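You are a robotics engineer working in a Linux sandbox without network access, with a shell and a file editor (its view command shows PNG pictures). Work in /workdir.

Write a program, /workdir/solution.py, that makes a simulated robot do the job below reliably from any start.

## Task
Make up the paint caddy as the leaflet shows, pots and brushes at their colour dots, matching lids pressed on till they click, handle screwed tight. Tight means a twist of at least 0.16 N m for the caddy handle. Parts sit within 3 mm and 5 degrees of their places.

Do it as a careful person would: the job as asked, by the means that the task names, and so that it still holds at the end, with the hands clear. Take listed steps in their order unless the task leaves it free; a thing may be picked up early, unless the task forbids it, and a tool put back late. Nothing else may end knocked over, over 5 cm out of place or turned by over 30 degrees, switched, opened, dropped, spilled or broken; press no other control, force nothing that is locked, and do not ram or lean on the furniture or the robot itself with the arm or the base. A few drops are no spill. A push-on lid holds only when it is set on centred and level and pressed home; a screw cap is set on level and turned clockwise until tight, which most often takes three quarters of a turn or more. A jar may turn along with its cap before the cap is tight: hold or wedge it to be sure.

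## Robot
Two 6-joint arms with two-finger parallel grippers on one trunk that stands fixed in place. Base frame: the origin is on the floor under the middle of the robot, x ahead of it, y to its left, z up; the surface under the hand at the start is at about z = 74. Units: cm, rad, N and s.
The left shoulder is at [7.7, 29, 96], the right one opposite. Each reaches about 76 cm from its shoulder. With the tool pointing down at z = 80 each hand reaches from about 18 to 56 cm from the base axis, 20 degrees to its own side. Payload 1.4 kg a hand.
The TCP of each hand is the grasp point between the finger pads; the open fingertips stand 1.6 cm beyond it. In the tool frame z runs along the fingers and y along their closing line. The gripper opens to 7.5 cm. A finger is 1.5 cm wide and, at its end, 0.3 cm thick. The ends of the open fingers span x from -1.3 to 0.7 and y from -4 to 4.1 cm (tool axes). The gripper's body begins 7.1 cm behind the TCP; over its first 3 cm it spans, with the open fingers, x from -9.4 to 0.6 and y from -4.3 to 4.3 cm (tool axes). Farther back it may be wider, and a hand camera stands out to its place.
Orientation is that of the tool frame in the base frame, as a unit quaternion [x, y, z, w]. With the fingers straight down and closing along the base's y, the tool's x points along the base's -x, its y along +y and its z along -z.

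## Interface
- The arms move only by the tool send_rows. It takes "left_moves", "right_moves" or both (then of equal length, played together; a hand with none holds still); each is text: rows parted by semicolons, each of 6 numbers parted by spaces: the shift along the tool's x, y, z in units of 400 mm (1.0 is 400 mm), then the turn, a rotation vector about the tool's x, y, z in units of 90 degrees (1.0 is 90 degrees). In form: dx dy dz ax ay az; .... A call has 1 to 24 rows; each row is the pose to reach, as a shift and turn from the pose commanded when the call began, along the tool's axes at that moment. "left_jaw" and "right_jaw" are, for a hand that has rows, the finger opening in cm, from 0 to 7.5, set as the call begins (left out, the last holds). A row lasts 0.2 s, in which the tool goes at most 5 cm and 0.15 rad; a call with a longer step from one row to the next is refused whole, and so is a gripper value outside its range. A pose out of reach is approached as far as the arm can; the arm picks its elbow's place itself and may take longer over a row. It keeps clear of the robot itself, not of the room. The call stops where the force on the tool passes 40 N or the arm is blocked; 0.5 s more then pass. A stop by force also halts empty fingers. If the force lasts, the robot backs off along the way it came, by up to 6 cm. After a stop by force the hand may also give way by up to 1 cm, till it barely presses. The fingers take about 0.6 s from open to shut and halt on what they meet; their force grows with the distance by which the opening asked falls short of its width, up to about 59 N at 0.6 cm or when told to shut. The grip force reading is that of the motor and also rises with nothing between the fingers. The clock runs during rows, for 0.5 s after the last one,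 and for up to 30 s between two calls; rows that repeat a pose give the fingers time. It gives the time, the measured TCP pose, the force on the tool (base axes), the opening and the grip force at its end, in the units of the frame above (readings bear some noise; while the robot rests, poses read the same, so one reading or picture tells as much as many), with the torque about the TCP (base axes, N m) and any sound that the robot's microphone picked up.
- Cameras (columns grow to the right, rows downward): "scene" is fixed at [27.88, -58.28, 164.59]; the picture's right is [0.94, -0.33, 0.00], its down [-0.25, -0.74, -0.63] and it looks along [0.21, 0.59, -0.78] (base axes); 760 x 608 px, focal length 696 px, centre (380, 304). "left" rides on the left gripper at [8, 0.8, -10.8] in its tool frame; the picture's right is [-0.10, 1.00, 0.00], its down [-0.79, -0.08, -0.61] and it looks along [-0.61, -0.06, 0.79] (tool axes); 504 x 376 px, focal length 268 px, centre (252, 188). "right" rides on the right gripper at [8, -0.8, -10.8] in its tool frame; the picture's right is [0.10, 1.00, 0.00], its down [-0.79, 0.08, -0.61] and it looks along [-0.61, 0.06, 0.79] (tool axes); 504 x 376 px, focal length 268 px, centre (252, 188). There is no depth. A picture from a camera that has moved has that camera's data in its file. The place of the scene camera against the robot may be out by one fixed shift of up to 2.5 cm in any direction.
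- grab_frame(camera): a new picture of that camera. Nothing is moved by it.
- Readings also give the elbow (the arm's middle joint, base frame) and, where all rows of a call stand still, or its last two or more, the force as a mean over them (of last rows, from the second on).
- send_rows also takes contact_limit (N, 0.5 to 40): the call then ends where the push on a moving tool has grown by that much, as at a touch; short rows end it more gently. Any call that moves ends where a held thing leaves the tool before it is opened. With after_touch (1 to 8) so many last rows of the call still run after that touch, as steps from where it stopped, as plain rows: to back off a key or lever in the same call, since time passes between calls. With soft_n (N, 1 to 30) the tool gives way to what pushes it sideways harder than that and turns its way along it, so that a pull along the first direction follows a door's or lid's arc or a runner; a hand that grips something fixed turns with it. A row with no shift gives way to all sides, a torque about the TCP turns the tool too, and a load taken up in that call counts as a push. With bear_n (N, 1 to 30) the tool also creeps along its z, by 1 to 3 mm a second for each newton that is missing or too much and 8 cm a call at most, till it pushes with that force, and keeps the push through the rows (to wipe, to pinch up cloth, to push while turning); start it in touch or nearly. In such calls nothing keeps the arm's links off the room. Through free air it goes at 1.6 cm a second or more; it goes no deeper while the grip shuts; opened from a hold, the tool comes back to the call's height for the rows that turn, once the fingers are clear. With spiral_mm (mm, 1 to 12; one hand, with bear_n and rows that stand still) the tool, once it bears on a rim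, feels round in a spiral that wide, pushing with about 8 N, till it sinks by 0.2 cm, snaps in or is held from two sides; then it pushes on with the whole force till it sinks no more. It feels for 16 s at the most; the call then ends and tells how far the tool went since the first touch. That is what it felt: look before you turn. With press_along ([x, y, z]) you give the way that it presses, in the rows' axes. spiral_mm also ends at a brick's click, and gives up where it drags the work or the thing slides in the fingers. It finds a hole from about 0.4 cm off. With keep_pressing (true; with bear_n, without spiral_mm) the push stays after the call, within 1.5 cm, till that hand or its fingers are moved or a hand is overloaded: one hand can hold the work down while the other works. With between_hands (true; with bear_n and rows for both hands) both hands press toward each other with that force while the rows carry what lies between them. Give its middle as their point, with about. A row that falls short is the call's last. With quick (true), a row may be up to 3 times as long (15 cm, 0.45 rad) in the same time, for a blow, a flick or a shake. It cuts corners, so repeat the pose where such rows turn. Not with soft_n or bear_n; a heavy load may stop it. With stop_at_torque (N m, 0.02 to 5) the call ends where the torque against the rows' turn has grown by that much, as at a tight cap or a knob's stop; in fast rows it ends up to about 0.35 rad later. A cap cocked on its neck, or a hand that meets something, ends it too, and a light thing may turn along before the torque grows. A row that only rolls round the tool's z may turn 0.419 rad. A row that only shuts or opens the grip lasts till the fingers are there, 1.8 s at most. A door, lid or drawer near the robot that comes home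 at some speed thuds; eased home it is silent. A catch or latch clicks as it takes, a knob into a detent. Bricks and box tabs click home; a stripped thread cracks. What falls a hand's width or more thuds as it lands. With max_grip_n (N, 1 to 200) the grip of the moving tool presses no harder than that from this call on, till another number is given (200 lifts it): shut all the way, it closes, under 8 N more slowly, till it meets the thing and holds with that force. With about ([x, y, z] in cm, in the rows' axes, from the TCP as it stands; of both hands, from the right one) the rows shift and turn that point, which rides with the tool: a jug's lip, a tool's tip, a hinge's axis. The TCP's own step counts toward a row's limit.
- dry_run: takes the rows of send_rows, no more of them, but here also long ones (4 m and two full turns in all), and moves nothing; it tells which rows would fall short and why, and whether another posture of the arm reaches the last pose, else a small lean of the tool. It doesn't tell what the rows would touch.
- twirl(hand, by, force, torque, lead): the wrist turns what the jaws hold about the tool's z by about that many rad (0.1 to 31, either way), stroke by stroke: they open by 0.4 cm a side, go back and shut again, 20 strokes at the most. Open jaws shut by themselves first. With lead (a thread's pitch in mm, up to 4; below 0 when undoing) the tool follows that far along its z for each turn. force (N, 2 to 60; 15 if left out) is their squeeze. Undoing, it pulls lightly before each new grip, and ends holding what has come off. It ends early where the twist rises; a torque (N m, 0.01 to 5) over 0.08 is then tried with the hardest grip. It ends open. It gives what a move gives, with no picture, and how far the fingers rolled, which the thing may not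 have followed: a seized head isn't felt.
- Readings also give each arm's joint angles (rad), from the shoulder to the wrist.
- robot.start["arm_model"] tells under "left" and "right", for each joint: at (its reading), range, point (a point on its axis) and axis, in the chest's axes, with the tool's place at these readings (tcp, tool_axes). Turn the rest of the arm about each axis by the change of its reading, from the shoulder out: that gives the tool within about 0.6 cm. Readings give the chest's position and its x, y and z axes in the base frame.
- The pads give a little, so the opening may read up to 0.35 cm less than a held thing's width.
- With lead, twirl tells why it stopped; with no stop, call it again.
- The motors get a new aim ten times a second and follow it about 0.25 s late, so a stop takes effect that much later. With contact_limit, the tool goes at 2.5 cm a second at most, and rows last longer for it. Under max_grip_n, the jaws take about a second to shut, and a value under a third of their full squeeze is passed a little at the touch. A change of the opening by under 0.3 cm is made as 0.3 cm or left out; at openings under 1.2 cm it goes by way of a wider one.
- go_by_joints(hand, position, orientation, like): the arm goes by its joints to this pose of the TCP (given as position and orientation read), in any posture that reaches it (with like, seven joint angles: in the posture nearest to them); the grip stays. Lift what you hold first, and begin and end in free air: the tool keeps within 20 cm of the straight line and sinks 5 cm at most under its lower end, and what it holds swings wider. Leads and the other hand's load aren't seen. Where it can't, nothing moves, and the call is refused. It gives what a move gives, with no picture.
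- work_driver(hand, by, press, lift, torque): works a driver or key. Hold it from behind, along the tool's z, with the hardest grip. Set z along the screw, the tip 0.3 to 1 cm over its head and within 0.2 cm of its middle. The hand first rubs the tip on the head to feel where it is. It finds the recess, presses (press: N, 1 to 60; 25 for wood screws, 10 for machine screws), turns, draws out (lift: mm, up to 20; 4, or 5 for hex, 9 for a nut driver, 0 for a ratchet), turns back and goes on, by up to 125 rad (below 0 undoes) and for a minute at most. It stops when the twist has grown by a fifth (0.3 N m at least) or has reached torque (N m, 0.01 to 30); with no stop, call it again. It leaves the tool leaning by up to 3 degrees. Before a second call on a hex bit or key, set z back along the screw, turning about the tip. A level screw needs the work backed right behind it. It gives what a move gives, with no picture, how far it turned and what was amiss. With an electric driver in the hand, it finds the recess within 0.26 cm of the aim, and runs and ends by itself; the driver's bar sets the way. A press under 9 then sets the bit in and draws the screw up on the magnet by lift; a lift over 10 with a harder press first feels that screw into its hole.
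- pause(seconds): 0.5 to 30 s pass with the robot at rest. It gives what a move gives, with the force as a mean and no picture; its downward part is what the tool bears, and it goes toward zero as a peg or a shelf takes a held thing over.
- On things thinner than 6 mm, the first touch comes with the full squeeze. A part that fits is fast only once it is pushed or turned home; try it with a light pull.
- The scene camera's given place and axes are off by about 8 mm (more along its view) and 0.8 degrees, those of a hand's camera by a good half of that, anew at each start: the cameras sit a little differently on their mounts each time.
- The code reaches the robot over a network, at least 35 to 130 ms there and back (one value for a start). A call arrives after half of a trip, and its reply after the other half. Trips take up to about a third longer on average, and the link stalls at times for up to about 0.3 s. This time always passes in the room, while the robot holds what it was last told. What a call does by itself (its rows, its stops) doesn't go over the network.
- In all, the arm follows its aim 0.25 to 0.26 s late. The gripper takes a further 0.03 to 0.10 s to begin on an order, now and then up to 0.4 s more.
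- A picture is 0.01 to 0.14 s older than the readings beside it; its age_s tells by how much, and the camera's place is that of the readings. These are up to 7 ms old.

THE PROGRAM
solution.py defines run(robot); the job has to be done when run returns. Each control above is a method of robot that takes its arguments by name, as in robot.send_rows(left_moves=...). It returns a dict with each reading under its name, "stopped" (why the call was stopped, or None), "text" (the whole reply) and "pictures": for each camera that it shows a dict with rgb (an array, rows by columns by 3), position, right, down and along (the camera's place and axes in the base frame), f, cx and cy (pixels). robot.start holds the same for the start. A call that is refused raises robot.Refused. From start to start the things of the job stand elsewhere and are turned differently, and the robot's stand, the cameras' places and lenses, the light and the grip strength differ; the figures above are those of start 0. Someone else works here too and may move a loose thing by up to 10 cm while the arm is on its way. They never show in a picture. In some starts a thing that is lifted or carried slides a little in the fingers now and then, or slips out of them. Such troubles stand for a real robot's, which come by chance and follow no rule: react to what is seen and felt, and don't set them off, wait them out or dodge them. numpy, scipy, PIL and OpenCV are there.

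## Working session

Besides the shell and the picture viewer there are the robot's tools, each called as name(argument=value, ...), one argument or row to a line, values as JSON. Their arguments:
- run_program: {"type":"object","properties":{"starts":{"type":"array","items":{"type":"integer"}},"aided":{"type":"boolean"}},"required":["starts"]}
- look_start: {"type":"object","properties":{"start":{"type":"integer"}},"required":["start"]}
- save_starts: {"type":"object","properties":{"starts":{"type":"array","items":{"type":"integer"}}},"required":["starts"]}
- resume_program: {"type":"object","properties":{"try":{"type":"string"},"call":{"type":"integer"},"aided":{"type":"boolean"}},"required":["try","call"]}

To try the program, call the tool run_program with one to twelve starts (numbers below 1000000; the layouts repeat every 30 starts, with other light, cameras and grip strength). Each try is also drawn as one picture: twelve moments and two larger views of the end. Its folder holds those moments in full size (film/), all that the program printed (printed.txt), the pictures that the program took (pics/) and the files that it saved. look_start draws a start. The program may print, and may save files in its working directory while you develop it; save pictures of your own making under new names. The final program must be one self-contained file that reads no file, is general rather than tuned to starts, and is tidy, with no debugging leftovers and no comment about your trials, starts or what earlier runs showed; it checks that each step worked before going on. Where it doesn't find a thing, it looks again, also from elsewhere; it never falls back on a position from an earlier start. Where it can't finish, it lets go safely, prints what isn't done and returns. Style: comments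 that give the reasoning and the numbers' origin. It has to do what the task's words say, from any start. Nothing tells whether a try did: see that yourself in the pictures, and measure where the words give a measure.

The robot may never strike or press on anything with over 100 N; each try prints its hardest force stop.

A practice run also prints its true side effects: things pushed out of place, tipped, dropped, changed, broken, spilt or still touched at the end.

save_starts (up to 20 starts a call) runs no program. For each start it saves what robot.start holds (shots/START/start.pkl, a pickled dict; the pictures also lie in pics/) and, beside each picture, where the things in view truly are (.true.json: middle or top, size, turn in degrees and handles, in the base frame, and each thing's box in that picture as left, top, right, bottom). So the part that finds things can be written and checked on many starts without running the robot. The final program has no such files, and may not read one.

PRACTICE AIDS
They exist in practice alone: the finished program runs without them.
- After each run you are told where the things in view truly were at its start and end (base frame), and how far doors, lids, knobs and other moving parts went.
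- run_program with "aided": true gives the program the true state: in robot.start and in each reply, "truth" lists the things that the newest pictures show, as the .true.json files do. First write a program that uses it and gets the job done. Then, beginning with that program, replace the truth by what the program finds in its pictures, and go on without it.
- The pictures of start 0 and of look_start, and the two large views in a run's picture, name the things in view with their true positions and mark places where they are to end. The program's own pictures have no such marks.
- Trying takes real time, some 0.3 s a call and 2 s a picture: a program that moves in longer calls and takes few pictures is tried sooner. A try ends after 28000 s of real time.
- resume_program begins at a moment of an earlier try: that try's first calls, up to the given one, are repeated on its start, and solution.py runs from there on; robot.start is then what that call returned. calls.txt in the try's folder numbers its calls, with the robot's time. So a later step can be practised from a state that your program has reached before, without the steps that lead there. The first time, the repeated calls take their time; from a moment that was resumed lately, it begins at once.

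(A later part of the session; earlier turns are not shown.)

```bash
cd /workdir/dev; cat head.txt; cat src/85_job.py src/80_skills.py
```

```text
"""Makes up the paint caddy: pots, lids, beaker, brushes and handle, in the leaflet's order.

The arms are soft and their readings are off by degrees, so the caddy itself serves as the measure. Each hand first looks
at it from several sides, which gives a model of that arm's errors; every later picture of the caddy refines the model.
All loose things are bodies of revolution. They are found by colour and outline, looked at again just before they are
taken, measured in the fingers, led into their seats by touch and then checked in a picture. What has been moved, has
slid or has fallen is looked for and taken anew.

Units are cm, rad, N and N m; angles are in degrees where they are written as plain numbers. Sizes of the caddy, the things
and the fingers were measured in calibrated pictures.
"""


# ---------------------------------------------------------------- the job

STEPS = ('pot', 'lid', 'beaker', 'brush', 'handle')  # the leaflet's order
MISHAPS = Trouble, ValueError, cv2.error  # a picture that shows too little to fit ends in one of the last two


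class Job(Hands):
    """The leaflet's steps in their order, each one checked, and tried again where it did not work."""

    def way(self, thing, failures=0, without=(), away=()):
        def planned(*grips):
            return plan(list(self.arms.values()), thing, grips, self.goal(thing), self.fixtures() + self.standing([thing, *without]),
                        lambda: self.rests(thing, away), failures, bool(away))
        grip, spare = GRIPS[thing.kind], SPARE_GRIPS.get(thing.kind)
        return planned(grip) or spare and planned(grip, *spare)

    def next_hop(self, thing, failures):
        """The thing to take next and how: this one or, if others are in its way, the first of the fewest that must go."""
        hop = self.way(thing, failures)
        if hop:
            return thing, hop
        # A brush that is in its place may have to go too: the hand does not fit between two of them.
        near = sorted((t for t in self.standing([thing]) if not t.placed and norm(t.p - thing.p) < 25 or t.kind == thing.kind == 'brush'),
                      key=lambda t: norm(t.p - thing.p))
        for count in (1, 2, 3):
            ways = [(blockers, self.way(thing, failures, blockers)) for blockers in itertools.combinations(near[:4], count)]
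            for blockers, _ in sorted((way for way in ways if way[1]), key=lambda way: way[1].cost):
                for blocker in blockers:
                    hop = self.way(blocker, failures, away=[thing])
                    if hop:
                        return blocker, hop
        thing.lost = True  # it may lie otherwise than it seems
        raise Trouble('there is no way to take the %s' % thing.name)

    def measure_seat(self, views, thing):
        """How far from its place the pictures show it: infinite if they don't show it there, None if they show too little."""
        seat, others = self.caddy.at(thing.home, SEAT[thing.kind]), [t for t in self.known([thing]) if t.home != thing.home]
        views = [self.caddy.steadied(view) for view in self.finder.seeing(views, seat, others)]
        fit = max((align(views, self.finder.shape(thing, seat, np.eye(3)).outline, seat + rise * UP, np.eye(3),
                         spread((0.15, 0.15, 0.4), 2), (6, 4, 3, 2)) for rise in (0, 0.5)), key=lambda fit: fit.matched - 10 * norm(fit.p - seat))
        rating = self.finder.rating(views, thing, fit.p, fit.R)
        if DEBUG: print('  in place?', thing.name, fit.matched, fit.visible, '%.2f' % rating, fit.p - seat, fit.R[:, 2]); tell(self, thing)
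        if fit.visible < 25:
            return None
        return fit.p - seat if rating > 0.25 and fit.matched > 0.55 * fit.visible else np.full(3, np.inf)

    @staticmethod
    def seated(thing, miss):
        """The seats leave under 0.2 cm of play, and what sticks on the way in stands 0.5 cm high or more. A brush
        drops freely, may lean by 2 degrees in its hole, and shows too few edges across its length to tell its height."""
        aside, height = (0.7, 1.0) if thing.kind == 'brush' else (0.45, 0.35)
        return norm(miss[:2]) < aside and abs(miss[2]) < height

    def in_place(self, thing, arm, glance=()):
        """Whether it is seen in its place: in the picture `glance`, or else from two more sides."""
        def near(miss):
            return miss is not None and self.seated(thing, miss)
        if glance and near(self.measure_seat(glance, thing)):
            return True
        self.park(arm.other)
        seat, views = self.caddy.at(thing.home, SEAT[thing.kind]), []
        for swing in (-30, 30):
            views += self.peek(arm, seat + UP, 26, 50, swing, 7.5, hiding=[t for t in self.known() if t.home != thing.home], unlike=views)
        miss = self.measure_seat(views, thing)
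        if miss is not None and np.isfinite(miss).all():
            thing.p, thing.R, thing.lost = seat + miss, np.eye(3), False
        return miss is None and bool(glance) or near(miss)

    def put_in(self, arm):
        thing = arm.load
        {'pot': self.sink, 'beaker': self.sink, 'lid': self.cap, 'brush': self.plant, 'handle': self.screw}[thing.kind](arm)
        self.let_go(arm)
        self.seat(thing)
        glance = self.look(arm.other if thing.kind in ('brush', 'handle') else arm)
        thing.placed, thing.lost = False, True
        if not self.in_place(thing, arm, [glance]):
            raise Trouble('the %s is not seen in its place' % thing.name)
        self.seat(thing)

    def recover(self):
        """After trouble: frees the hands from whatever they touch, and notes what has slid in the fingers or left them."""
        for arm in self.arms.values():
            arm.read(self.robot.pause(seconds=1))
            if arm.load and not self.holds(arm):
                thing = arm.load
                thing.p, thing.R = arm.load_pose()
                arm.load, thing.held, thing.lost = None, None, True
            try:
                if arm.load and (arm.load.threaded or arm.load.fast):
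                    arm.load.lost = True
                    self.let_go(arm)
                if clearance(arm, arm.q, hand_balls(arm, arm.gap), self.obstacles(arm)) < 1.5:
                    arm.relax()
                    arm.back_off(UP, 3)
                if arm.load:
                    self.feel(arm, self.look(arm))
            except MISHAPS as why:
                print(why)
        if self.doubts:
            try:
                self.follow_caddy()
            except MISHAPS as why:
                print(why)

    def regain(self, thing):
        """Finds a lost thing. One that was lost over its place may have dropped into it."""
        seat, done = self.caddy.at(thing.home, SEAT[thing.kind]), thing.fast or thing.kind not in ('lid', 'handle')
        if thing.p is not None and norm((thing.p - seat)[:2]) < 3:
            if self.in_place(thing, min(self.arms.values(), key=lambda arm: norm(arm.kin.base - seat))) and done:
                return self.seat(thing)
        if thing.lost:
            self.search(thing)
        on_seat = self.seated(thing, (thing.p - seat) / 1.5) and thing.R[2, 2] > 0.99
        thing.threaded &= on_seat
        if done and on_seat:
            self.seat(thing)

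    def take(self, thing, failures):
        """Picks up the thing, or one that is in its way; False if a close look has called for a new plan."""
        taken, hop = self.next_hop(thing, int(failures))
        self.park(hop.arm.other)
        hop.arm.rest = hop.rest
        return self.pick(taken, hop)

    def deliver(self, thing):
        """Works at one thing till it is in its place."""
        failures = tries = self.doubts = 0
        for _ in range(50):
            if thing.placed or failures > 13 or thing.missed > 1:
                break
            arm = next((arm for arm in self.arms.values() if arm.load), None)
            lost = [thing] if thing.lost else self.strays()
            try:
                if arm and arm.load is thing and (thing.threaded or arm.rest is None and tries < 4
                                                  and self.suits(arm, *self.goal(thing), TILTS.get(thing.kind, 0))):
                    tries += 1
                    self.put_in(arm)
                elif arm:
                    failures += arm.rest is None
                    arm.load.fallen = arm.rest is None  # if it would not go in, it may be the other way up than it seemed
                    self.set_aside(arm)
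                elif lost:
                    self.regain(lost[0])
                else:
                    tries = 0
                    failures += 0.4 * (not self.take(thing, failures))
            except MISHAPS as why:
                print(why)
                failures += 1
                self.recover()

    def suits(self, arm, p, R, tilt=0):
        try:
            self.facing(arm, p, R, tilt)
        except Trouble:
            return False
        return True

    def set_aside(self, arm):
        """Sets the load down at its planned rest or, failing that, at the nearest that suits the way it lies in the fingers."""
        thing = arm.load
        self.park(arm.other)
        rests = sorted(self.rests(thing), key=lambda pose: norm(pose[0] - thing.p))
        for pose in [arm.rest] * bool(arm.rest) + rests:
            if self.suits(arm, *pose):
                return self.set_down(arm, *pose)
        # It lies too askew for any of them, so it is lowered on free ground as it is, to settle and be found anew.
        for (p, _), lean in itertools.product(rests, (20, 45)):
            R = aim(deg(np.arctan2(*(p - arm.kin.base)[1::-1])), lean)
            q = arm.readings_for(p + (thing.size + 2) * UP - R @ thing.held[0], R)
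            if arm.kin.margin(q) > 0.15 and clearance(arm, q, hand_balls(arm, arm.gap), self.obstacles(arm)) > 1:
                self.travel(arm, q)
                return self.lower(arm)
        raise Trouble('there is no place to set the %s down' % thing.name)

    def lower(self, arm):
        """Takes the load straight down till it bears on something, and lets go."""
        (p, R), thing = arm.pose(), arm.load
        foot = thing.balls(*arm.load_pose())[:, :3]
        for drop in np.arange(1, np.min(foot[:, 2] - self.caddy.ground(foot)) + 1):
            arm.press(arm.line(p - drop * UP, R, 0.5), thing.held[0], -1.5 * UP)
            if arm.pose()[0][2] > p[2] - drop + 0.8:
                break
        thing.lost = True
        self.let_go(arm)

    def attempt(self, step, *arguments):
        """Whether the step has worked in three tries at most."""
        for _ in range(3):
            try:
                step(*arguments)
                return True
            except MISHAPS as why:
                print(why)
                self.recover()
        return False

    def inspect(self):
        """A last look from both sides; what is not seen in its place has to be found and done again."""
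        views = []
        for arm in self.arms.values():
            self.park(arm.other)
            for swing in (-25, 25):
                views += self.peek(arm, self.caddy.at(DECK_BOX.mean(0), DECK + 3), 36, 45, swing, 7.5)
        for thing in self.things.values():
            if thing.placed and not (thing.kind == 'pot' and self.things['lid', thing.colour].placed):  # a lid hides its pot
                miss = self.measure_seat(views, thing)
                if miss is not None and not self.seated(thing, miss):
                    thing.placed, thing.lost = False, True

    def work(self):
        if not self.attempt(self.survey):
            return
        # The far row first, and of the brushes the one in the middle of the caddy: so nothing has to be reached over.
        order = sorted(self.things.values(), key=lambda t: (STEPS.index(t.kind), -t.home[0], t.home[1] * (1 if t.kind == 'pot' else -1)))
        for _ in range(3):
            for thing in order:
                if not thing.placed and (thing.kind != 'lid' or self.things['pot', thing.colour].placed):
                    self.deliver(thing)
                    if DEBUG: print('==', thing.name, thing.placed, 'clock %.0f' % max(a.reply['clock'] for a in self.arms.values()))
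            self.attempt(self.empty_hands)
            self.attempt(self.inspect)
            if all(thing.placed for thing in order):
                return

    def empty_hands(self):
        for arm in self.arms.values():
            if arm.load:
                self.set_aside(arm)

    def finish(self):
        """Leaves the hands empty and clear, and tells what is not done."""
        for arm in self.arms.values():
            self.attempt(lambda: arm.load and self.lower(arm))
            self.attempt(self.park, arm)
        undone = [thing.name for thing in self.things.values() if not thing.placed]
        print('Not in place: ' + ', '.join(undone) if undone else 'The caddy is made up.')


def run(robot):
    job = Job(robot)
    job.work()
    job.finish()


# ---------------------------------------------------------------- handling

class Hands(Bench):
    """Picking up, carrying and putting in."""

    def rests(self, thing, away=()):
        """Poses on free, flat ground where the thing can be set down to be taken anew, well clear of the things `away`."""
        caddy, size = self.caddy, thing.size
        P = np.array(list(itertools.product(np.arange(27, 60, 3.0), np.arange(-48, 58, 3.0), [0.0])))
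        P[:, 2] = caddy.ground(P)
        others = [o for o in self.fixtures() + self.standing([thing]) if not getattr(o, 'ground', False)]
        room = np.min([o.distance(P + UP) for o in others] + [norm(P - o.p, axis=1) - 12 for o in away]
                      + [-caddy.inside(P, DECK_BOX), np.abs(caddy.inside(P, MAT_BOX)) + 1.5], 0)
        spots = []
        for p in P[np.argsort(-room)][:np.sum(room > size + 2)]:
            if all(norm(p - spot) > 9 for spot in spots):
                spots.append(p)
        poses = []
        if thing.kind in ('pot', 'lid', 'beaker'):
            poses += [(p + thing.shape.half * UP, upright(axis)) for p in spots for axis in [UP] + [-UP] * bool(thing.R[2, 2] < -0.3)]
        if thing.R[2, 2] < 0.7 or not poses:
            poses += [(p + height * UP, R) for p in spots for height, R in thing.lying(12)]
        return poses

    def pick(self, thing, hop):
        """Takes the thing and lifts it; False if a close look shows that the grasp has to be chosen anew."""
        arm, grip, held = hop.arm, hop.grip, in_hand(hop.grip, np.array(hop.lean))

        def tool():
            R = thing.R @ aim(hop.azimuth, hop.lean)
            return thing.p - R @ held[0], R
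        p, R = tool()
        self.travel(arm, arm.path(p + 5 * way_out(R), R), min(grip.width + OPENING + 1, 7.5))
        view = self.look(arm)
        self.review(view, thing)
        if not self.confirm(view, thing) or any(norm(t.p - thing.p) < 16 for t in self.strays()):
            return False
        p, R = tool()
< truncated lines 297-341 >
...ted(angle, slide):
            swing = rot('y', rad(angle))
            fit = align(views, thing.shape.outline, pad + swing @ (p - pad) + slide, swing @ R, spread((0.3, 0.1, 0.3), 2), (5, 3, 2, 2))
            # Rims and highlights offer false matches, so a change has to be worth it: 1.2 % more edges for each degree.
            return fit.matched / (fit.visible + 10) - 0.012 * deg(norm(rotvec(fit.R @ R.T))) - 0.06 * norm(fit.p - p), fit
        # It may have slid along the pads, or turned between them.
        slides = np.vstack([0 * UP, ring(0.3, 4) @ rot('x', np.pi / 2).T, -0.7 * R[:, 2], -1.2 * R[:, 2]])
        score, fit = max((fitted(0, slide) for slide in slides), key=lambda option: option[0])
        if score < 0.75:
            score, fit = max([(score, fit)] + [fitted(angle, slide) for angle in (-5, 5, -10, 10, -16, 16, -24, 24) for slide in slides[:5]],
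                             key=lambda option: option[0])
        if DEBUG: print('  held', fit.matched, fit.visible, (fit.p - thing.held[0]).round(2), deg(rotvec(fit.R @ thing.held[1].T)).round(1))
        p, R = thing.held = fit.p, fit.R
        if thing.kind == 'brush':
            thing.held = p + self.finder.slid(views, thing, p, R) * R[:, 2], R
            if DEBUG and norm(thing.held[0] - p): print('slid', thing.held[0] - p)
        if thing.kind == 'pot' and unit(views[0].p - p) @ R[:, 2] > 0.55:  # its mouth should face the camera
            thing.held = p, self.finder.righted(views, thing, p, R)
            if thing.held[1][:, 2] @ R[:, 2] < 0:
                raise Trouble('the %s is the other way up than it seemed' % thing.name)

    def facing(self, arm, p, R, tilt=0):
        """The axes R, spun about their z so that the arm can best hold its load there as it now lies in the fingers."""
        thing = arm.load
        cost = postures(arm, thing.grip, p, R, [part[None] for part in thing.held], self.fixtures() + self.standing(), tilt, 0)[0]
        if not np.isfinite(cost.min()):
            raise Trouble('the %s cannot be put there as it lies in the fingers' % thing.name)
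        return R @ rot('z', rad(AZIMUTHS[cost.argmin()]))

    def withdraw(self, arm, jaw):
        arm.relax()
        arm.grip(jaw)
        arm.send([arm.command] * 2)
        arm.back_off(way_out(arm.pose()[1]), 4)

    def let_go(self, arm):
        thing = arm.load
        thing.p, thing.R = arm.load_pose()
        arm.load = thing.held = None
        self.withdraw(arm, thing.grip.width + 1.1)

    def set_down(self, arm, p, R):
        thing, rest = arm.load, (p, R)
        R = self.facing(arm, p, R)
        self.travel(arm, arm.path(*arm.tool_for(p + 3 * UP, R)))
        self.feel(arm, self.look(arm))
        tcp, axes = arm.tool_for(p, R)
        tips = tcp + finger(1, arm.gap)[:4] @ axes.T
        p = p + max(self.caddy.ground(p) - tips[:, 2].min(), 0) * UP  # the fingertips may meet the ground first
        arm.move(arm.line(*arm.tool_for(p + 0.5 * UP, R)))
        arm.press(arm.line(*arm.tool_for(p - 0.1 * UP, R), 0.3), thing.held[0], -1.5 * UP)
        if DEBUG: print('  down', (arm.load_pose()[0] - p).round(2))
        self.let_go(arm)
        thing.p, thing.R = np.r_[thing.p[:2], rest[0][2]], rest[1]

    # -- into the caddy

    def goal(self, thing):
        """Its pose when the hand lets go of it."""
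        return self.caddy.at(thing.home, SEAT[thing.kind] + (0.7 if thing.kind in ('pot', 'beaker') else 0)), self.caddy.R

    def hook(self, arm, level, start, stages):
        """Brings a round thing to a seat that is hardly wider than it. It leans toward the hand, so that its near edge
        dips in first; drawn against the seat's wall, that edge centres it as it is righted.

        Each stage gives steps of (shift ahead, height of that edge over `level`, share of the lean) and the push (N)
        downward and ahead. Returns the height over `level` at which the thing's foot has come to rest.
        """
        thing = arm.load
        radius, half, tilt = thing.shape.radius, thing.shape.half, TILTS[thing.kind]
        R = self.facing(arm, *self.goal(thing), tilt)
        ahead, edge = R[:, 0], np.array([-radius, 0, -half])
        # The edge finds its way from 0.3 cm to either side, so after two misses the next tries go that far aside.
        aside, thing.tries = R[:, 1] * (0, 0, 0.3, -0.3)[thing.tries % 4], thing.tries + 1

        def tool(caddy, shift, height, lean):
            axes = R @ rot('y', -rad(lean * tilt))
            return arm.tool_for(caddy.at(thing.home, level + height) + aside + (shift - radius) * ahead - axes @ edge, axes)
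        self.travel(arm, arm.path(*tool(self.caddy, start[0], 3, 1)))
        view = self.look(arm)
        self.feel(arm, view)
        caddy, point = view.caddy, thing.held[0] + thing.held[1] @ edge
        arm.move(arm.line(*tool(caddy, *start, 1)))
        arm.trim(point, caddy.at(thing.home) + aside + (start[0] - radius) * ahead, 0.1)

        def where():
            p, axes = arm.load_pose()
            at = (p + axes @ edge - caddy.at(thing.home, level)) @ R + [radius, 0, 0]
            return at.round(2), deg(rotvec(R.T @ axes)).round(1)
        if DEBUG: print('  over', *where())
        for steps, down, forth in stages:
            arm.press(np.array([arm.path(*tool(caddy, *step)) for step in steps]), point, forth * ahead - down * UP)
            if DEBUG and thing.kind != 'pot': print('   ', *where())
        if DEBUG: print('  in', *where())
        return arm.load_pose()[0][2] - half - caddy.at(thing.home, level)[2]

    def sink(self, arm):
        """Lowers a pot or the beaker 1.4 cm into its well; from there it slides to the bottom."""
        stages = ((((0.33, 0.2, 1), (0.33, -0.1, 1), (0.33, -0.3, 1)), 1.5, 0),
                  (((0.23, -0.35, 1), (0.13, -0.4, 1), (0.03, -0.5, 1), (0.03, -0.6, 1)), 2.5, -1.5),
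                  (((0.03, -0.7, 0.7), (0.03, -0.8, 0.4), (0, -1, 0), (0, -1.4, 0)), 2.5, -0.5))
        if self.hook(arm, DECK, (0.33, 0.5), stages) > -1:
            raise Trouble('the %s did not go into its well' % arm.load.name)

    def cap(self, arm):
        """Sets the lid over the neck of its pot, centred and level, and presses it, harder each time, till it is heard to snap."""
        lid = arm.load
        stages = ((((-0.3, 0.7, 1), (-0.3, 0.4, 1), (-0.3, 0.2, 1)), 1.5, 0),
                  (((-0.2, 0.1, 1), (-0.1, 0.05, 1), (0, 0, 1), (0.05, 0, 1)), 2, 1.5),
                  (((0.05, 0, 0.7), (0.05, 0, 0.4), (0, 0, 0), (0, 0, 0)), 2.5, 0.7))
        arm.heard = ''
        # Over the neck it rests 0.1 cm above its seat, on the rim 0.5 cm.
        if self.hook(arm, SEAT['lid'] - lid.shape.half, (-0.3, 1.1), stages) > 0.36:
            raise Trouble('the %s does not go over the neck of its pot' % lid.name)
        p, R = arm.load_pose()
        seated = arm.path(*arm.tool_for(p - 0.3 * UP, upright(R[:, 2]).T @ R))
        for force in (13, 19):
            ramp = np.r_[np.linspace(3, force, 6)[1:], force, force, force, np.linspace(force, 3, 4)[1:]]
            try:
                arm.press(np.tile(seated, (len(ramp), 1)), lid.held[0], -ramp[:, None] * UP)
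            finally:
                lid.fast = 'snap' in arm.heard or 'click' in arm.heard
            if DEBUG: print('  pressed', force, arm.load_pose()[0] - p, arm.load_pose()[1][:, 2], 'snap' in arm.heard)
            if lid.fast:
                return
        raise Trouble('the %s did not click' % lid.name)

    def watch(self, arm):
        """Has the other hand measure the load against the caddy, from two sides if it can. The load's place in the fingers
        is set to suit, which takes up the errors of the holding arm's model."""
        thing, other = arm.load, arm.other
        p, R = arm.load_pose()
        foot = p - R[:, 2] * thing.shape.half
        views = []
        for slope, swing in ((52, -35), (52, 35), (35, 0), (65, 70), (65, -70)):
            if len(views) < 2:
                views += self.peek(other, foot, 24, slope, swing, 7.5, hiding=self.known() + self.other_arm(other), unlike=views)
        views = [self.caddy.steadied(view) for view in self.finder.seeing(views, foot, self.known())]
        p, R = arm.load_pose()

        def fitted(shift):
            fit = align(views, thing.shape.outline, p + shift, R, spread(0.5, 3), (7, 5, 3, 2, 2))
            # Edges alone may belong to its neighbour; the colour between them tells.
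            return fit, self.finder.rating(views, thing, fit.p, fit.R)
        shifts = np.vstack([0 * UP, ring(0.5, 4), ring(1.1, 8), 0.6 * UP, -0.6 * UP, -1.2 * UP])
        fit, rating = max(map(fitted, shifts), key=lambda f: f[0].matched + 100 * f[1] - 10 * norm(f[0].p - p))
        if DEBUG: print('  watched', len(views), fit.matched, fit.visible, '%.2f' % rating, fit.p - p, deg(rotvec(fit.R @ R.T)), [(fit.p - v.p).round(0) for v in views], 'mid', self.caddy.local(fit.p) - np.r_[thing.home, 0]); tell(self, thing)
        if fit.matched < max(40, 0.5 * fit.visible) or rating < 0.12:
            raise Trouble('the %s is not seen where it should be' % thing.name)
        tcp, axes = arm.pose()
        thing.held = axes.T @ (fit.p - tcp), axes.T @ fit.R

    def stick(self, arm, top, least):
        """Brings the foot of a slim thing down on its place, which begins at the height `top`, till it is `least` cm in."""
        thing = arm.load
        half = thing.shape.half
        R = self.facing(arm, *self.goal(thing))

        def tool(height, shift=0 * UP):
            return arm.tool_for(self.caddy.at(thing.home, top + height + half) + R @ shift, R)

        def foot():
            p, axes = arm.load_pose()
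            return (p - half * axes[:, 2] - self.caddy.at(thing.home, top)) @ R
        self.travel(arm, arm.path(*tool(2.5)))
        self.feel(arm, self.look(arm))
        for shift in np.vstack([0 * UP, 0 * UP, ring(0.2, 4)[[0, 2, 1, 3]]]):
            # A miss may have turned it in the fingers, so it is measured anew each time.
            arm.move(arm.line(*tool(1.5)))
            self.watch(arm)
            point = thing.held[0] - half * thing.held[1][:, 2]
            arm.move(arm.line(*tool(0.5, shift)))
            arm.trim(point, self.caddy.at(thing.home) + R @ shift, 0.05)
            if DEBUG: print('  over', foot(), deg(rotvec(R.T @ arm.load_pose()[1])))
            for heights, force in (((0.3, 0.1, -0.1, -0.3), 0.7), ((-0.5, -0.7, -0.9, -0.9), 1.5)):
                arm.press(np.array([arm.path(*tool(height, shift)) for height in heights]), point, -force * UP)
                if DEBUG: print('  in', foot(), np.round(arm.reply[arm.side + '_force']))
            if foot()[2] < -least and thing.kind == 'handle':  # it sinks just as well beside its stud
                self.watch(arm)
                if DEBUG: print('  foot', foot())
            if foot()[2] < -least and norm(foot()[:2]) < 0.65:
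                return tool, point, foot
        raise Trouble('the %s did not go into its place' % thing.name)

    def plant(self, arm):
        """Stands a brush in its hole and takes it down to the bottom."""
        brush = arm.load
        tool, point, foot = self.stick(arm, DECK, 0.5)
        bottom = SEAT['brush'] - brush.shape.half - DECK
        for heights in np.array_split(np.arange(-1, bottom - 0.3, -0.25), 2):
            arm.press(np.array([arm.path(*tool(height)) for height in heights]), point, -2 * UP)
            if DEBUG: print('  in', foot(), np.round(arm.reply[arm.side + '_force']))
        if foot()[2] > bottom + 0.7:
            raise Trouble('the %s sticks in its hole' % brush.name)

    def stroke(self, arm):
        """The readings, 2.5 degrees apart, at which the hand goes round the handle clockwise, and which of them it is at."""
        handle = arm.load
        R = arm.load_pose()[1]
        angles = np.arange(120, -121, -2.5)
        R = rot('z', heading_of(R) + rad(angles)) @ handle.held[1].T
        q = arm.readings_for(self.caddy.at(STUD, SEAT['handle'] + 0.25) - R @ handle.held[0], R)
        free = (arm.kin.margin(q) > 0.08) & (clearance(arm, q, hand_balls(arm, 4.6, False), self.obstacles(arm)) > 0.8)
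        stretches, now = ndimage.label(free | (angles == 0))[0], len(angles) // 2
        stretch = np.flatnonzero((stretches == stretches[now]) & (np.abs(angles) <= 65))
        if DEBUG: print('  range', angles[stretch[[0, -1]]])
        if len(stretch) < 12:
            raise Trouble('there is no room to turn the handle')
        return q[stretch], now - stretch[0]

    def screw(self, arm):
        """Sets the handle on its stud and turns it clockwise, stroke by stroke, till it is tight.

        At a squeeze of 30 N the pads slip on the knob at about 0.45 N m: well over the 0.16 N m asked for, and half of
        what would turn the caddy. So the grip serves as a slipping clutch.
        """
        handle = arm.load
        if handle.threaded:
            self.watch(arm)
        else:
            self.stick(arm, DECK + 1.3, 0.4)
        point = handle.held[0] - handle.shape.half * handle.held[1][:, 2]
        q, now = self.stroke(arm)
        handle.threaded = True
        turned, twists, friction = 0, [0, 0, 0], None

        def advance(count, push):
            arm.press(q[now + 2:now + 2 * count + 1:2], point, -push * UP)
            if DEBUG and 'heard' in arm.reply['text']: print([l for l in arm.reply['text'].split('\n') if 'heard' in l])
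            return min(count, (len(q) - 1 - now) // 2) * 2, arm.reply[arm.side + '_moment'][2]
        arm.grip(0, max_grip_n=30)
        while turned < 3000:  # the thread takes a little over four turns
            if now + 2 < len(q):
                steps, moment = advance(1 if twists[-1] > 0.12 else 5, 3 if turned < 360 else 1)
                now, turned = now + steps, turned + 2.5 * steps
                twists.append(0 if friction is None else moment - friction)
                if np.mean(twists[-4:]) > 0.24 and min(twists[-3:]) > 0.16:
                    if DEBUG: print('  tight', turned, np.array(twists[-12:]), friction)
                    handle.fast = True
                    return
                continue
            if DEBUG: print('  turn', turned, np.array(twists[-4:]))
            arm.relax()
            arm.grip(4.6)
            arm.move(q[:now:3][::-1])
            if friction is None:  # the joints' friction shows in the moment too, so it is measured in a stroke with open fingers
                now, moments = 0, []
                while now + 2 < len(q):
                    steps, moment = advance(3, 0)
                    now, moments = now + steps, moments + [moment]
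                friction = np.median(moments)
                arm.move(q[:now:3][::-1])
            now = 0
            arm.grip(0, max_grip_n=30)
            arm.send([arm.command] * 2)
            if not self.holds(arm):
                raise Trouble('the fingers have slipped off the handle')
        handle.threaded = False
        raise Trouble('the handle does not get tight')
```

```bash
cd /workdir/dev; cat src/45_things.py src/47_find.py
```

```text
# ---------------------------------------------------------------- the loose things

SILHOUETTE, RIM, FADED = range(3)


class Shape:
    """A body of revolution: convex parts, each a list of (radius, height over the middle) in cm."""

    def __init__(self, parts, rim=None, plain=None, glossy=False):
        self.parts, self.rim = parts, rim  # `rim` is a circle on top that shows as an edge inside the outline
        self.glossy = glossy
        self.plain = len(parts) if plain is None else plain  # how many parts are round enough to be fitted
        self.clouds = [np.vstack([ring(r, 48) + h * UP for r, h in part]) for part in parts]
        self.radius, self.half = np.vstack(parts).max(0)

    def above(self, height):
        """What shows of it when it stands in a hole up to that height."""
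        radii, heights = np.transpose(self.parts[0])
        first = [(np.interp(height, heights, radii), height)] + [point for point in self.parts[0] if point[1] > height]
        return Shape([first] + self.parts[1:], self.rim, self.plain, self.glossy)

    def edges(self, view, p, R):
        """Points on its edges, their normals in the picture and their sorts: SILHOUETTE, RIM or FADED."""
        polygons, found = [], []
        for cloud in self.clouds:
            P = p + cloud @ R.T
            uv = view.project(P)
            order = cv2.convexHull(uv.astype(np.float32), returnPoints=False)[:, 0]
            side = np.roll(uv[order], -1, 0) - uv[order]
            polygons.append((P[order], uv[order], unit(np.c_[side[:, 1], -side[:, 0]]), np.cumsum(norm(side, axis=1))))
        for i, (P, _, normals, arc) in enumerate(polygons[:self.plain]):
            count = int(np.clip(arc[-1] / 2.5, 20, 100))
            at = (np.arange(count) + 0.5) * arc[-1] / count
            k = np.minimum(np.searchsorted(arc, at), len(P) - 1)
            back = ((arc[k] - at) / (np.diff(arc, prepend=0)[k] + 1e-9))[:, None]
            points = P[k] * back + P[(k + 1) % len(P)] * (1 - back)
            uv, keep = view.project(points), np.ones(count, bool)
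            for _, corners, outward, _ in polygons[:i] + polygons[i + 1:]:
                keep &= (uv @ outward.T - np.sum(corners * outward, 1)).max(1) > 0.3
            # Seen within 33 degrees of its axis, a glossy wall mirrors the ground and fades into it.
            faded = (self.glossy and i == 0 and unit(view.p - p) @ R[:, 2] > 0.84) & ((points - p) @ R[:, 2] < 1)
            found.append((points[keep], normals[k][keep], np.where(faded, FADED, SILHOUETTE)[keep]))
        if self.rim:
            outward = ring(1, 40) @ R.T
            P = p + self.rim[0] * outward + self.rim[1] * R[:, 2]
            toward = unit(view.p - P)
            keep = (np.sum(toward * outward, 1) > 0.25 - 0.3 * self.glossy) & (toward @ R[:, 2] > 0.1)
            found.append((P[keep], view.normals(P, np.cross(R[:, 2], outward))[keep], np.full(keep.sum(), RIM)))
        return [np.concatenate(column) for column in zip(*found)]

    def outline(self, view, p, R):
        P, normals, sorts = self.edges(view, p, R)
        return P[sorts != FADED], normals[sorts != FADED], None


SHAPES = {
    'pot': Shape([[(1.58, -2.1), (1.79, -1.86), (1.79, 1.42)], [(1.61, 1.42), (1.61, 2.1)]], rim=(1.61, 2.1), glossy=True),
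    'lid': Shape([[(1.94, -0.55), (1.96, 0.55)]], rim=(1.96, 0.55)),
    'beaker': Shape([[(2.5, -3.3), (2.5, 3.3)]], rim=(2.38, 3.3)),
    'handle': Shape([[(0.91, -5.35), (0.91, -3.4), (0.66, 0.67)], [(0.66, 0.67), (0.89, 2.88)],
                     [(0.89, 2.88), (1.56, 3.48), (1.56, 4.79), (1.11, 5.35)]]),
    'brush': Shape([[(0.28, -8.4), (0.435, -8.1), (0.435, 1.2), (0.38, 3.6)], [(0.38, 3.6), (0.8, 6.3), (0.8, 8.4)]], plain=1),
}
PAINTED = np.array([-8.4, 3.6])  # the coloured part of a brush
SEAT = {'pot': 78.4, 'lid': 80.5, 'beaker': 79.6, 'brush': 84.0, 'handle': 83.75}  # heights of their middles when in place
SUNK = {'pot': SHAPES['pot'].above(0), 'beaker': SHAPES['beaker'].above(-1.2), 'brush': SHAPES['brush'].above(-5.4)}


def upright(axis):
    """Axes whose z lies along `axis`, by the shortest turn from upright."""
    side = np.cross(UP, axis) + [1e-7, 0, 0]  # for upside down, any side will do
    return turn(unit(side) * np.arctan2(norm(side), axis[2]))


class Thing:
    """A loose thing; p (its middle) and R (z along its axis, to its top) are None until it has been seen."""

    def __init__(self, kind, colour):
        self.kind, self.colour, self.shape = kind, colour, SHAPES[kind]
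        self.name = '%s %s' % (colour, kind)
        self.size = np.hypot(self.shape.radius, self.shape.half)
        self.p = self.R = None
        self.grip = self.held = None  # in a hand: how it was taken, and its middle and axes in tool axes
        self.lost = True  # p, if any, is only where it was last
        self.views = []  # the pictures that show it at p
        self.fallen = False  # it has been lost since it was last taken, so it may lie any way up and on anything
        self.missed = 0  # how many searches in a row have not found it
        self.home, self.placed = None, False  # its place on the caddy's top, and whether it is there
        self.tries = 0  # how often it has been brought to its seat
        self.threaded = False  # the handle, from its first turn on the stud: it must not be lifted
        self.fast = False  # a lid that has clicked, or the handle once it is tight

    def lying(self, count):
        """The height of its middle and its axes when it lies on its side, for so many directions."""
        rise = 0.065 if self.kind == 'handle' else 0  # it lies on its knob and its foot
        height = {'handle': 1.27, 'brush': 0.45}.get(self.kind, self.shape.radius)
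        return [(height, upright(unit(axis + rise * UP))) for axis in ring(1, count)]

    def distance(self, P):
        along = (P - self.p) @ self.R[:, 2]
        across = np.sqrt(np.maximum(length(P - self.p) ** 2 - along ** 2, 0))
        least = np.inf
        for part in self.shape.parts[-2:] if self.kind == 'pot' else self.shape.parts:
            (_, low), (radius, high) = np.min(part, 0), np.max(part, 0)
            a, b = across - radius, np.abs(along - (low + high) / 2) - (high - low) / 2
            least = np.minimum(least, np.hypot(np.maximum(a, 0), np.maximum(b, 0)) + np.minimum(np.maximum(a, b), 0))
        return least

    def hulls(self):
        return [self.p + cloud[::3] @ self.R.T for cloud in self.shape.clouds]

    def balls(self, p, R):
        """Points on its surface as balls without radius, for a middle at p and axes R."""
        heights = np.linspace(-self.shape.half, self.shape.half, int(self.shape.half) + 2)
        radii = np.interp(heights, *np.vstack(self.shape.parts).T[::-1])
        P = np.vstack([ring(r, 8 if r > 1 else 4) + h * UP for r, h in zip(radii, heights)])
        return np.c_[p + P @ R.T, np.zeros(len(P))]


# ---------------------------------------------------------------- finding things

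# Hue (degrees) and saturation of the paints in opponent colours, once the table has been made grey.
HUES = {'red': (33, 0.6), 'orange': (53, 0.52), 'yellow': (78, 0.5), 'green': (165, 0.35), 'teal': (-147, 0.33),
        'blue': (-109, 0.52), 'purple': (-58, 0.27), 'brown': (41, 0.18)}
SURE = 0.35  # the least rating at which a thing counts as seen
WORK_BOX = np.array([[-34.0, -64], [22, 56]])  # the table before the leaflet, in the caddy's axes


def ground_colours(view, caddy):
    """Samples of the mat and of the table, scaled to the mat's brightness, and of whatever stands on them."""
    grid = np.stack(np.meshgrid(np.arange(-32, 18, 1.5), np.arange(-56, 46, 1.5), [MAT - DECK]), -1).reshape(-1, 3)
    P = caddy.p + grid @ caddy.R.T
    P = P[view.shows(view.project(P)) & (caddy.inside(P, DECK_BOX) < -1) & ((P - view.p) @ view.R[:, 2] > 2)]
    return sample(view.rgb, view.project(P)) / np.where(caddy.ground(P) == TABLE, 1.5, 1)[:, None]


class Tones:
    """A picture's colours freed from its cast and exposure: the mat, whose colour is `grey`, has brightness 1 and the table 1.5."""

    def __init__(self, view, grey):
        image = cv2.GaussianBlur(view.rgb, (0, 0), 0.8) / grey.astype(np.float32)
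        opponent = image @ OPPONENT.T.astype(np.float32)
        light = image.mean(2)
        hue = deg(np.arctan2(opponent[..., 2], opponent[..., 1]))
        self.channels = np.array([light, hue, np.hypot(opponent[..., 1], opponent[..., 2]) / (1.73 * light + 0.02)], np.float16)
        dy, dx = np.gradient(opponent, axis=(0, 1))
        self.tensor = np.dstack([np.sum(dx * dx, 2), np.sum(dx * dy, 2), np.sum(dy * dy, 2)]).astype(np.float16)
        self.maps = {}

    @staticmethod
    def point(light, hue, saturation):
        return np.stack([0.3 * light, saturation * np.cos(rad(hue)), saturation * np.sin(rad(hue))], -1)

    @classmethod
    def of(cls, colour):
        """A paint as a point in a space where like colours lie close."""
        return cls.point(0.85, *HUES[colour]) if colour in HUES else cls.point({'white': 1.7, 'black': 0.25}[colour], 0, 0)

    def at(self, uv):
        """The picture's colours as such points."""
        return self.point(*(sample(channel.astype(np.float32), uv, cv2.INTER_NEAREST) for channel in self.channels))

    def like(self, colour):
        """0 to 1 for each pixel: how well it has that colour."""
        if colour not in self.maps:
            def ramp(x, zero, one):
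                return np.clip((x - zero) / (one - zero), 0, 1)
            light, hue, saturation = self.channels.astype(np.float32)
            if colour in HUES:
                like = ramp(np.abs((hue - HUES[colour][0] + 180) % 360 - 180), 16, 9) * ramp(saturation / HUES[colour][1], 0.35, 0.65)
                if colour == 'orange':  # the caddy has nearly that hue, at a saturation of 0.25
                    like *= ramp(saturation, 0.3, 0.4)
                if colour == 'brown':
                    like *= ramp(saturation, 0.48, 0.38) * ramp(light, 0.95, 0.75)
            else:
                low, high = {'black': ((0, 0.05), (0.62, 0.5)), 'grey': ((0.2, 0.3), (1.4, 1.15)),
                             'white': ((1.1, 1.4), (9, 8)), 'shaded white': ((0.4, 0.8), (9, 8))}[colour]
                like = ramp(saturation, 0.2, 0.12) * ramp(light, *low) * ramp(light, *high)
            self.maps = dict(list(self.maps.items())[-1:] + [(colour, like)])  # only two are kept, to spare memory
        return self.maps[colour]

    def striking(self, colour):
        """What sets a thing of that colour off from its ground: the light of a white top, the dark of the beaker's mouth."""
        light = self.channels[0].astype(np.float32)
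        if colour == 'white':
            return self.like(colour) * np.clip(light - 1, 0, 0.9) * 2
        return self.like(colour) * np.clip(4.5 - 5 * light, 0, 1) if colour == 'grey' else self.like(colour)

    def rate(self, view, colour, uv, normals, sorts):
        """For outlines (any leading axes): the sum of each point's evidence, 0 to 1, and how many points are in view."""
        def pick(image, offset):
            at = np.rint(uv + offset * normals).astype(int)
            return image[np.clip(at[..., 1], 0, image.shape[0] - 1), np.clip(at[..., 0], 0, image.shape[1] - 1)]
        xx, xy, yy = np.moveaxis(pick(self.tensor, 0).astype(np.float32), -1, 0)
        across = xx * normals[:, 0] ** 2 + 2 * xy * normals[:, 0] * normals[:, 1] + yy * normals[:, 1] ** 2
        edge = np.sqrt(np.maximum(3 * across - 2 * (xx + yy), 0))  # nothing for an edge over 35 degrees askew
        like = self.like('shaded white' if colour == 'white' else colour)
        value = np.where(sorts == FADED, 0.55, edge / (edge + 0.012) * pick(like, -2.5))
        if colour not in ('white', 'grey'):  # these two are also the colours of the ground
            value = value * (1 - 0.7 * (sorts != RIM) * pick(like, 2.5))
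        shown = view.shows(uv)
        return np.sum(value * shown, -1), shown.sum(-1)


class Finder:
    """Finds things by colour and outline in pictures whose cameras' places are known."""

    def __init__(self, caddy, views):
        self.caddy = caddy
        self.grey = {arm: np.median(np.vstack([ground_colours(view, caddy) for view in views if view.arm is arm]), 0)
                     for arm in {view.arm for view in views}}

    def tones(self, view):
        if not hasattr(view, 'tones'):
            # A camera keeps its colour cast, but the brightness changes by up to a fifth with the line of sight.
            ground = ground_colours(view, self.caddy) / self.grey[view.arm]
            light = ground.mean(1)[(np.ptp(ground, axis=1) < 0.1 * ground.mean(1)) & (ground.mean(1) > 0.4)]
            view.tones = Tones(view, self.grey[view.arm] * (np.clip(np.median(light), 0.8, 1.25) if len(light) > 8 else 1))
        return view.tones

    def spots(self, view, thing, near, radius):
        """Up to four points, at about the thing's height, where the picture has a blob of its colour and size."""
        cell, height = 0.35, {'brush': MAT + 7.5, 'beaker': MAT + 6}.get(thing.kind, MAT + thing.shape.half * 0.5)
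        axis = np.arange(-radius - 8, radius + 8, cell)
        P = np.stack(np.meshgrid(near[0] + axis, near[1] + axis, [height]), -1)[:, :, 0]
        uv = view.project(P)
        shown = view.shows(uv) & ((P - view.p) @ view.R[:, 2] > 3)
        flat = sample(self.tones(view).striking(thing.colour), uv) * shown

        def mean(cm):
            return cv2.GaussianBlur(flat, (0, 0), cm / cell) / (cv2.GaussianBlur(shown.astype(np.float32), (0, 0), cm / cell) + 0.05)
        size = 1.8 if thing.kind in ('brush', 'handle') else 1.1
        blob = (mean(size) - mean(2.2 * size)) * shown
        peak = (blob == ndimage.maximum_filter(blob, 9)) & (blob > 0.035) & (norm(P[..., :2] - near[:2], axis=-1) < radius + 4)
        peak &= (self.caddy.inside(P, WORK_BOX) > 0) & (norm(P - view.p, axis=-1) < 55)
        return P[peak][np.argsort(-blob[peak])[:4]]

    def stances(self, thing, view, spot):
        """The ways in which the thing may rest about that spot: middle and axes."""
        shape, ray = thing.shape, spot - view.p

        def rest(R, height, anchor=0.0):
            # `anchor` is the place along its axis of what the spot shows.
            point = spot
            for _ in range(2):
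                point = view.p + ray * (self.caddy.ground(point) + height + anchor * R[2, 2] - view.p[2]) / ray[2]
            return point - anchor * R[:, 2], R
        anchor = {'beaker': 3.0, 'brush': -0.9}.get(thing.kind, 0)
        found = [rest(np.eye(3), shape.half, anchor)]
        p = found[0][0]
        if thing.kind in ('pot', 'lid', 'beaker') and -shape.radius - 2 < self.caddy.inside(p, MAT_BOX) < 1.5:
            # Half on the mat, it leans away from it by 13 to 28 degrees.
            away = min((self.caddy.mat[1] @ v for v in ring(1, 4)), key=lambda v: self.caddy.inside(p + v, MAT_BOX))
            found.append((view.p + ray * (MAT + shape.half - 0.3 - view.p[2]) / ray[2], upright(unit(UP + 0.36 * away))))
        if self.caddy.inside(p, DECK_BOX) > -2:
            found.append(rest(np.eye(3), SEAT[thing.kind] - DECK, anchor))
        if thing.kind != 'lid':
            found += [rest(R, height, PAINTED.mean() * (thing.kind == 'brush')) for height, R in thing.lying({'handle': 24, 'brush': 36}.get(thing.kind, 12))]
        return found

    def tumbled(self, views, thing, view, spot):
        """Stances in all directions, at the point on the line of sight to that spot where all pictures best show its colour."""
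        P = view.p + (spot - view.p) * ((np.arange(TABLE + 0.5, DECK + 7, 0.4) - view.p[2]) / (spot - view.p)[2])[:, None]
        evidence = np.zeros(len(P))
        for other in views:
            uv = other.project(P[:, None] + 0.7 * sphere(14))
            evidence += np.mean(sample(self.tones(other).like(thing.colour), uv) * other.shows(uv), 1)
        p = P[ndimage.gaussian_filter1d(evidence, 2).argmax()]
        # Upside down it has nearly the same outline, so that is left to `righted`.
        return [(p - PAINTED.mean() * (thing.kind == 'brush') * axis, upright(axis))
                for axis in sphere(300 if thing.shape.half > 5 else 100) if axis[2] > -0.5]

    def righted(self, views, thing, p, R):
        """The axes R, or those the other way up if the end in view looks so. Across a closed end the brightness departs
        from an even slope by 1 to 3 %; across a pot's mouth by 5 to 20 %, a lid's foot by 11 %, the beaker's mouth by 4 to 10 %."""
        if not thing.shape.rim:
            return R
        limit, open_end = {'pot': (0.038, 1), 'lid': (0.055, -1), 'beaker': (0.026, 1)}[thing.kind]
        disc, signs, weights = np.vstack([ring(share, 32) for share in np.arange(0.08, 0.9, 0.1)]), [0], [0.3]
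        for view in views:
            cos = unit(view.p - p) @ R[:, 2]
            uv = view.project(p + (disc * thing.shape.rim[0] + np.sign(cos) * thing.shape.half * UP) @ R.T)
            shown = view.shows(uv)
            if abs(cos) > 0.3 and shown.mean() > 0.75:
                light, slope = sample(self.tones(view).channels[0].astype(np.float32), uv[shown]), disc[shown] + UP
                uneven = np.percentile(np.abs(light - slope @ np.linalg.lstsq(slope, light, rcond=None)[0]), 75) / (np.median(light) + 0.01)
                signs.append(np.clip(np.log(uneven / limit + 1e-6), -0.7, 0.7) * np.sign(cos) * open_end)
                weights.append(abs(cos) * 30 / norm(view.p - p))
        return R * [1, -1, -1] if np.average(signs, weights=weights) < -0.15 else R

    def headed(self, views, p, R):
        """A brush's pose, or the one end for end if it is at the other end of its painted shaft that a head stands out from the ground."""
        def head(end):
            signs = [0]
            for view in views:
                P = p + (PAINTED.mean() + end * np.linspace(7, 10.4, 12))[:, None] * R[:, 2]
                uv = view.project(P + np.array([0, -1.7, 1.7])[:, None, None] * unit(np.cross(R[:, 2], view.p - p)))
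                tones = self.tones(view).at(uv)
                signs += list(np.clip(norm(tones[1:] - tones[0], axis=-1).min(0) / 0.06 - 1, -1, 1)[view.shows(uv).all(0)])
            return np.mean(signs)
        return (p + 2 * PAINTED.mean() * R[:, 2], R * [1, -1, -1]) if head(-1) > head(1) + 0.3 else (p, R)

    def slid(self, views, brush, p, R):
        """How far along its length a brush lies from that pose. Its outline hardly tells that; the ends of its paint do."""
        shifts, heights = np.arange(-8, 8, 0.1), np.arange(-17, 12, 0.1)
        evidence = np.zeros(len(heights))
        for view in views:
            P = p + heights[:, None] * R[:, 2]
            uv = view.project(P + np.array([0, -0.2, 0.2])[:, None, None] * unit(np.cross(R[:, 2], view.p - p)))
            light, _, saturation = (sample(channel.astype(np.float32), uv[0]) for channel in self.tones(view).channels)
            # Only grey counts against it, since between the fingers the paint is too dark to tell. Seen end on, nothing counts.
            sign = sample(view.tones.like(brush.colour), uv).max(0) - (saturation < 0.12) * (light > 0.4)
            evidence += sign * (view.shows(uv[0]) & (np.abs(unit(P - view.p) @ R[:, 2]) < 0.85) & ((P - view.p) @ view.R[:, 2] > 3))
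        painted = (heights > PAINTED[0] + shifts[:, None]) & (heights < PAINTED[1] + shifts[:, None])
        shift = shifts[np.argmax(painted @ evidence - 3 * np.abs(shifts))]
        return shift * (abs(shift) > 1.2)

    def oriented(self, views, thing, p, R, others):
        """The pose, checked for what outlines leave open in a thing that lies or has fallen."""
        if thing.fallen or R[2, 2] < 0.7:
            views = self.seeing(views, p, others)
            R = self.righted(views, thing, p, R)
        if thing.kind == 'brush' and R[2, 2] < 0.7:
            return self.headed(views, p + self.slid(views, thing, p, R) * R[:, 2], R)
        return p, R

    def shape(self, thing, p, R):
        """What shows of the thing at that pose: a brush can only stand in a hole."""
        standing = R[2, 2] > 0.95
        in_well = self.caddy.inside(p, DECK_BOX) > 0 and p[2] - thing.shape.half < DECK - 1
        return SUNK[thing.kind] if standing and (thing.kind == 'brush' or thing.kind in SUNK and in_well) else thing.shape

    def guesses(self, view, thing, spot, stances):
        """The three stances whose outlines, shifted about the spot, suit the picture best."""
        scale = view.f / ((spot - view.p) @ view.R[:, 2])
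        steps = np.linspace(-1, 1, 17) * np.clip(0.45 * thing.shape.half, 1.8, 2.4) * scale
        shifts = np.stack(np.meshgrid(steps, steps), -1).reshape(-1, 1, 2)
        found = []
        for p, R in stances:
            P, normals, sorts = self.shape(thing, p, R).edges(view, p, R)
            some = slice(None, None, len(P) // 30 + 1)
            value, count = self.tones(view).rate(view, thing.colour, view.project(P[some]) + shifts, normals[some], sorts[some])
            value = value / (count + 0.15 * len(P[some]) + 1)
            ray = view.R @ np.r_[(view.project(p) + shifts[value.argmax(), 0] - view.centre) / view.f, 1]
            found.append((value.max() + 0.05 * (R[2, 2] > 0.8), view.p + ray * (p[2] - view.p[2]) / ray[2], R))
        return [f for f in sorted(found, key=lambda f: -f[0])[:3] if f[0] > 0.3]

    def rating(self, views, thing, p, R):
        """The evidence for the thing at that pose, 0 to 1; few points in view count as little evidence."""
        total, count, white = 0, 12, []
        for view in views:
            P, normals, sorts = self.shape(thing, p, R).edges(view, p, R)
            value, shown = self.tones(view).rate(view, thing.colour, view.project(P), normals, sorts)
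            total, count = total + value, count + shown
            crown = view.project(p + ring(0.7, 6) + UP * (thing.shape.half if abs(R[2, 2]) > 0.7 else thing.shape.radius))
            white += list(sample(view.tones.like('white'), crown[view.shows(crown)]))
        # A white thing's walls are as grey as the mat; only what faces up is surely bright.
        return total / count * (np.mean(white or 0) if thing.colour == 'white' else 1)

    def seeing(self, views, p, things, most=5):
        """The nearest views that show the point p, with the given things hidden where they stand before it."""
        views = [v for v in views if (p - v.p) @ v.R[:, 2] > 4 and v.shows(v.project(p + ring(1.5, 6) @ v.R.T)).sum() >= 2]
        views = sorted(views, key=lambda v: norm(p - v.p))[:most]
        deck = Box(self.caddy.p, self.caddy.R, (*DECK_BOX[0], MAT - DECK), (*DECK_BOX[1], 0)).hulls()
        for view in views:
            self.tones(view)
        return [v.covered([hull for t in things if norm((t.p - v.p)[:2]) < norm((p - v.p)[:2]) for hull in t.hulls()]
                          + (deck if self.behind_deck(v.p, p) else [])) for v in views]

    def behind_deck(self, eye, p):
        return self.caddy.inside(p, DECK_BOX) < 0 < self.caddy.inside(eye + (p - eye) * np.linspace(0, 1, 30)[:, None], DECK_BOX).max()

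    def unsteady(self, thing, p, R):
        """1 if the thing could not stay like that, sunk into the ground or at the mat's edge; else 0."""
        P = thing.balls(p, R)[:, :3]
        if np.min(P[:, 2] - np.minimum(self.caddy.ground(P), MAT)) < -1.1:
            return 1
        if thing.kind in ('brush', 'handle') or R[2, 2] < 0.7 or self.caddy.inside(p, DECK_BOX) > -2:
            return 0
        out = -self.caddy.inside(p, MAT_BOX)
        return int(0.5 < out < thing.shape.radius - 0.6 if R[2, 2] > 0.99 else not -0.3 < out < thing.shape.radius + 0.6)

    def refine(self, views, thing, p, R, others, loose=1.0, expected=False):
        """Fits the thing from that pose on: its score, middle and axes. What stands level on the ground stays so."""
        seeing = self.seeing(views, p, others)
        level = abs(R[2, 2]) > 0.999
        tilt, sink = (0.5, 0.15) if level else (10, 0.7 * loose) if thing.fallen else (5, 0.25)
        fit = align(seeing, self.shape(thing, p, R).outline, p, R, spread((loose, loose, sink), (tilt, tilt, 12)), (7, 5, 3, 2))
        # The share of edges found within a pixel tells stances apart more sharply than the rating does.
        share = fit.matched / (fit.visible + 3)
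        score = self.rating(seeing, thing, fit.p, fit.R) * (0.65 + 0.5 * share)
        if expected:  # gloss may hide its colour, but bare ground never offers more than about half of its edges
            score = max(score, 1.5 * (share - 0.45))
        return score + 0.04 * level - 0.12 * self.unsteady(thing, fit.p, fit.R), fit.p, fit.R

    def follow(self, view, thing, others):
        """The best fit near where the thing is expected, which the arm's model may miss by a centimetre in the picture."""
        best = (-np.inf,)
        for shift in np.vstack([0 * UP, ring(0.6, 4) @ view.R.T, ring(1.2, 6) @ view.R.T]):
            best = max(best, self.refine([view], thing, thing.p + shift, thing.R, others, 0.5, True), key=lambda fit: fit[0])
            if best[0] > 0.7:
                break
        return best

    def candidates(self, views, thing, near, radius, others):
        """The best pose that the thing may have at each of up to four spots within `radius` of `near`."""
        for view in views:
            self.tones(view)
        guesses, free = [], [view.covered([hull for t in others for hull in t.hulls()]) for view in views]
        for view in free:
            for spot in self.spots(view, thing, near, radius):
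                guesses += self.guesses(view, thing, spot, self.stances(thing, view, spot))
                if thing.fallen and len(views) > 1:
                    guesses += self.guesses(view, thing, spot, self.tumbled(free, thing, view, spot))
        groups = []
        for _, p, R in sorted(guesses, key=lambda guess: -guess[0]):
            group = next((group for group in groups if norm(p - group[0][0]) < 3.5), None)
            if group is None:
                groups.append([(p, R)])
            elif len(group) < (9 if thing.fallen else 5) and not any(norm(p - q) < 0.6 and R[:, 2] @ axes[:, 2] > 0.97 for q, axes in group):
                group.append((p, R))
        found = []
        for group in groups[:4]:
            best = max((self.refine(views, thing, p, R, others) for p, R in group), key=lambda fit: fit[0])
            _, p, R = best
            rivals = [(p, upright(R[:, 2] * [-1, -1, -1 if thing.fallen else 1]))] if R[2, 2] < 0.7 else []  # which end is its top?
            if thing.kind in ('pot', 'lid') and R[2, 2] < 0.99:
                rivals += [(np.r_[q[:2], self.caddy.ground(q) + thing.shape.half], np.eye(3)) for q in (p, p + R[:, 2] * thing.shape.half)]
            score, p, R = max([best] + [self.refine(views, thing, *rival, others) for rival in rivals], key=lambda fit: fit[0])
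            found.append((score, *self.oriented(views, thing, p, R, others)))
        return [fit for fit in found if fit[0] > SURE and norm((fit[1] - near)[:2]) < radius and self.caddy.inside(fit[1], WORK_BOX) > 0
                and all(t.distance(fit[1]) > 0.15 for t in others)]

    def assign(self, views, wanted, near, radius, known, sure=SURE):
        """Gives the wanted things their poses and returns those that were not found."""
        known = list(known)
        # Paints first: they are the surest, and then hide what lies behind them.
        for colour in ('red', 'yellow', 'green', 'blue', 'orange', 'purple', 'teal', 'black', 'white', 'grey', 'brown'):
            group = [thing for thing in wanted if thing.colour == colour]
            options = [self.candidates(views, thing, near, radius, known) + [(sure, None, None)] for thing in group]
            # A pot and its lid look alike from above, so they are given their spots together.
            choices = [choice for choice in itertools.product(*options)
                       if all(a[1] is None or b[1] is None or norm((a[1] - b[1])[:2]) > 3 for a, b in itertools.combinations(choice, 2))]
            for thing, (rating, p, R) in zip(group, max(choices, key=lambda choice: sum(fit[0] for fit in choice))):
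                if p is not None:
                    thing.p, thing.R, thing.views = p, R, self.seeing(views, p, known)
                    thing.lost, thing.missed = False, 0
                    if DEBUG or setattr(thing, 'rating', rating): print('  found', thing.name, '%.2f' % rating, self.caddy.local(p), R[:, 2])
                    known.append(thing)
        return [thing for thing in wanted if thing not in known]


PAINTS = ('red', 'yellow', 'white', 'black', 'green', 'blue')
BRUSHES = ('orange', 'purple', 'teal')
KIT = ([('pot', c) for c in PAINTS] + [('lid', c) for c in PAINTS] + [('brush', c) for c in BRUSHES]
       + [('beaker', 'grey'), ('handle', 'brown')])
```

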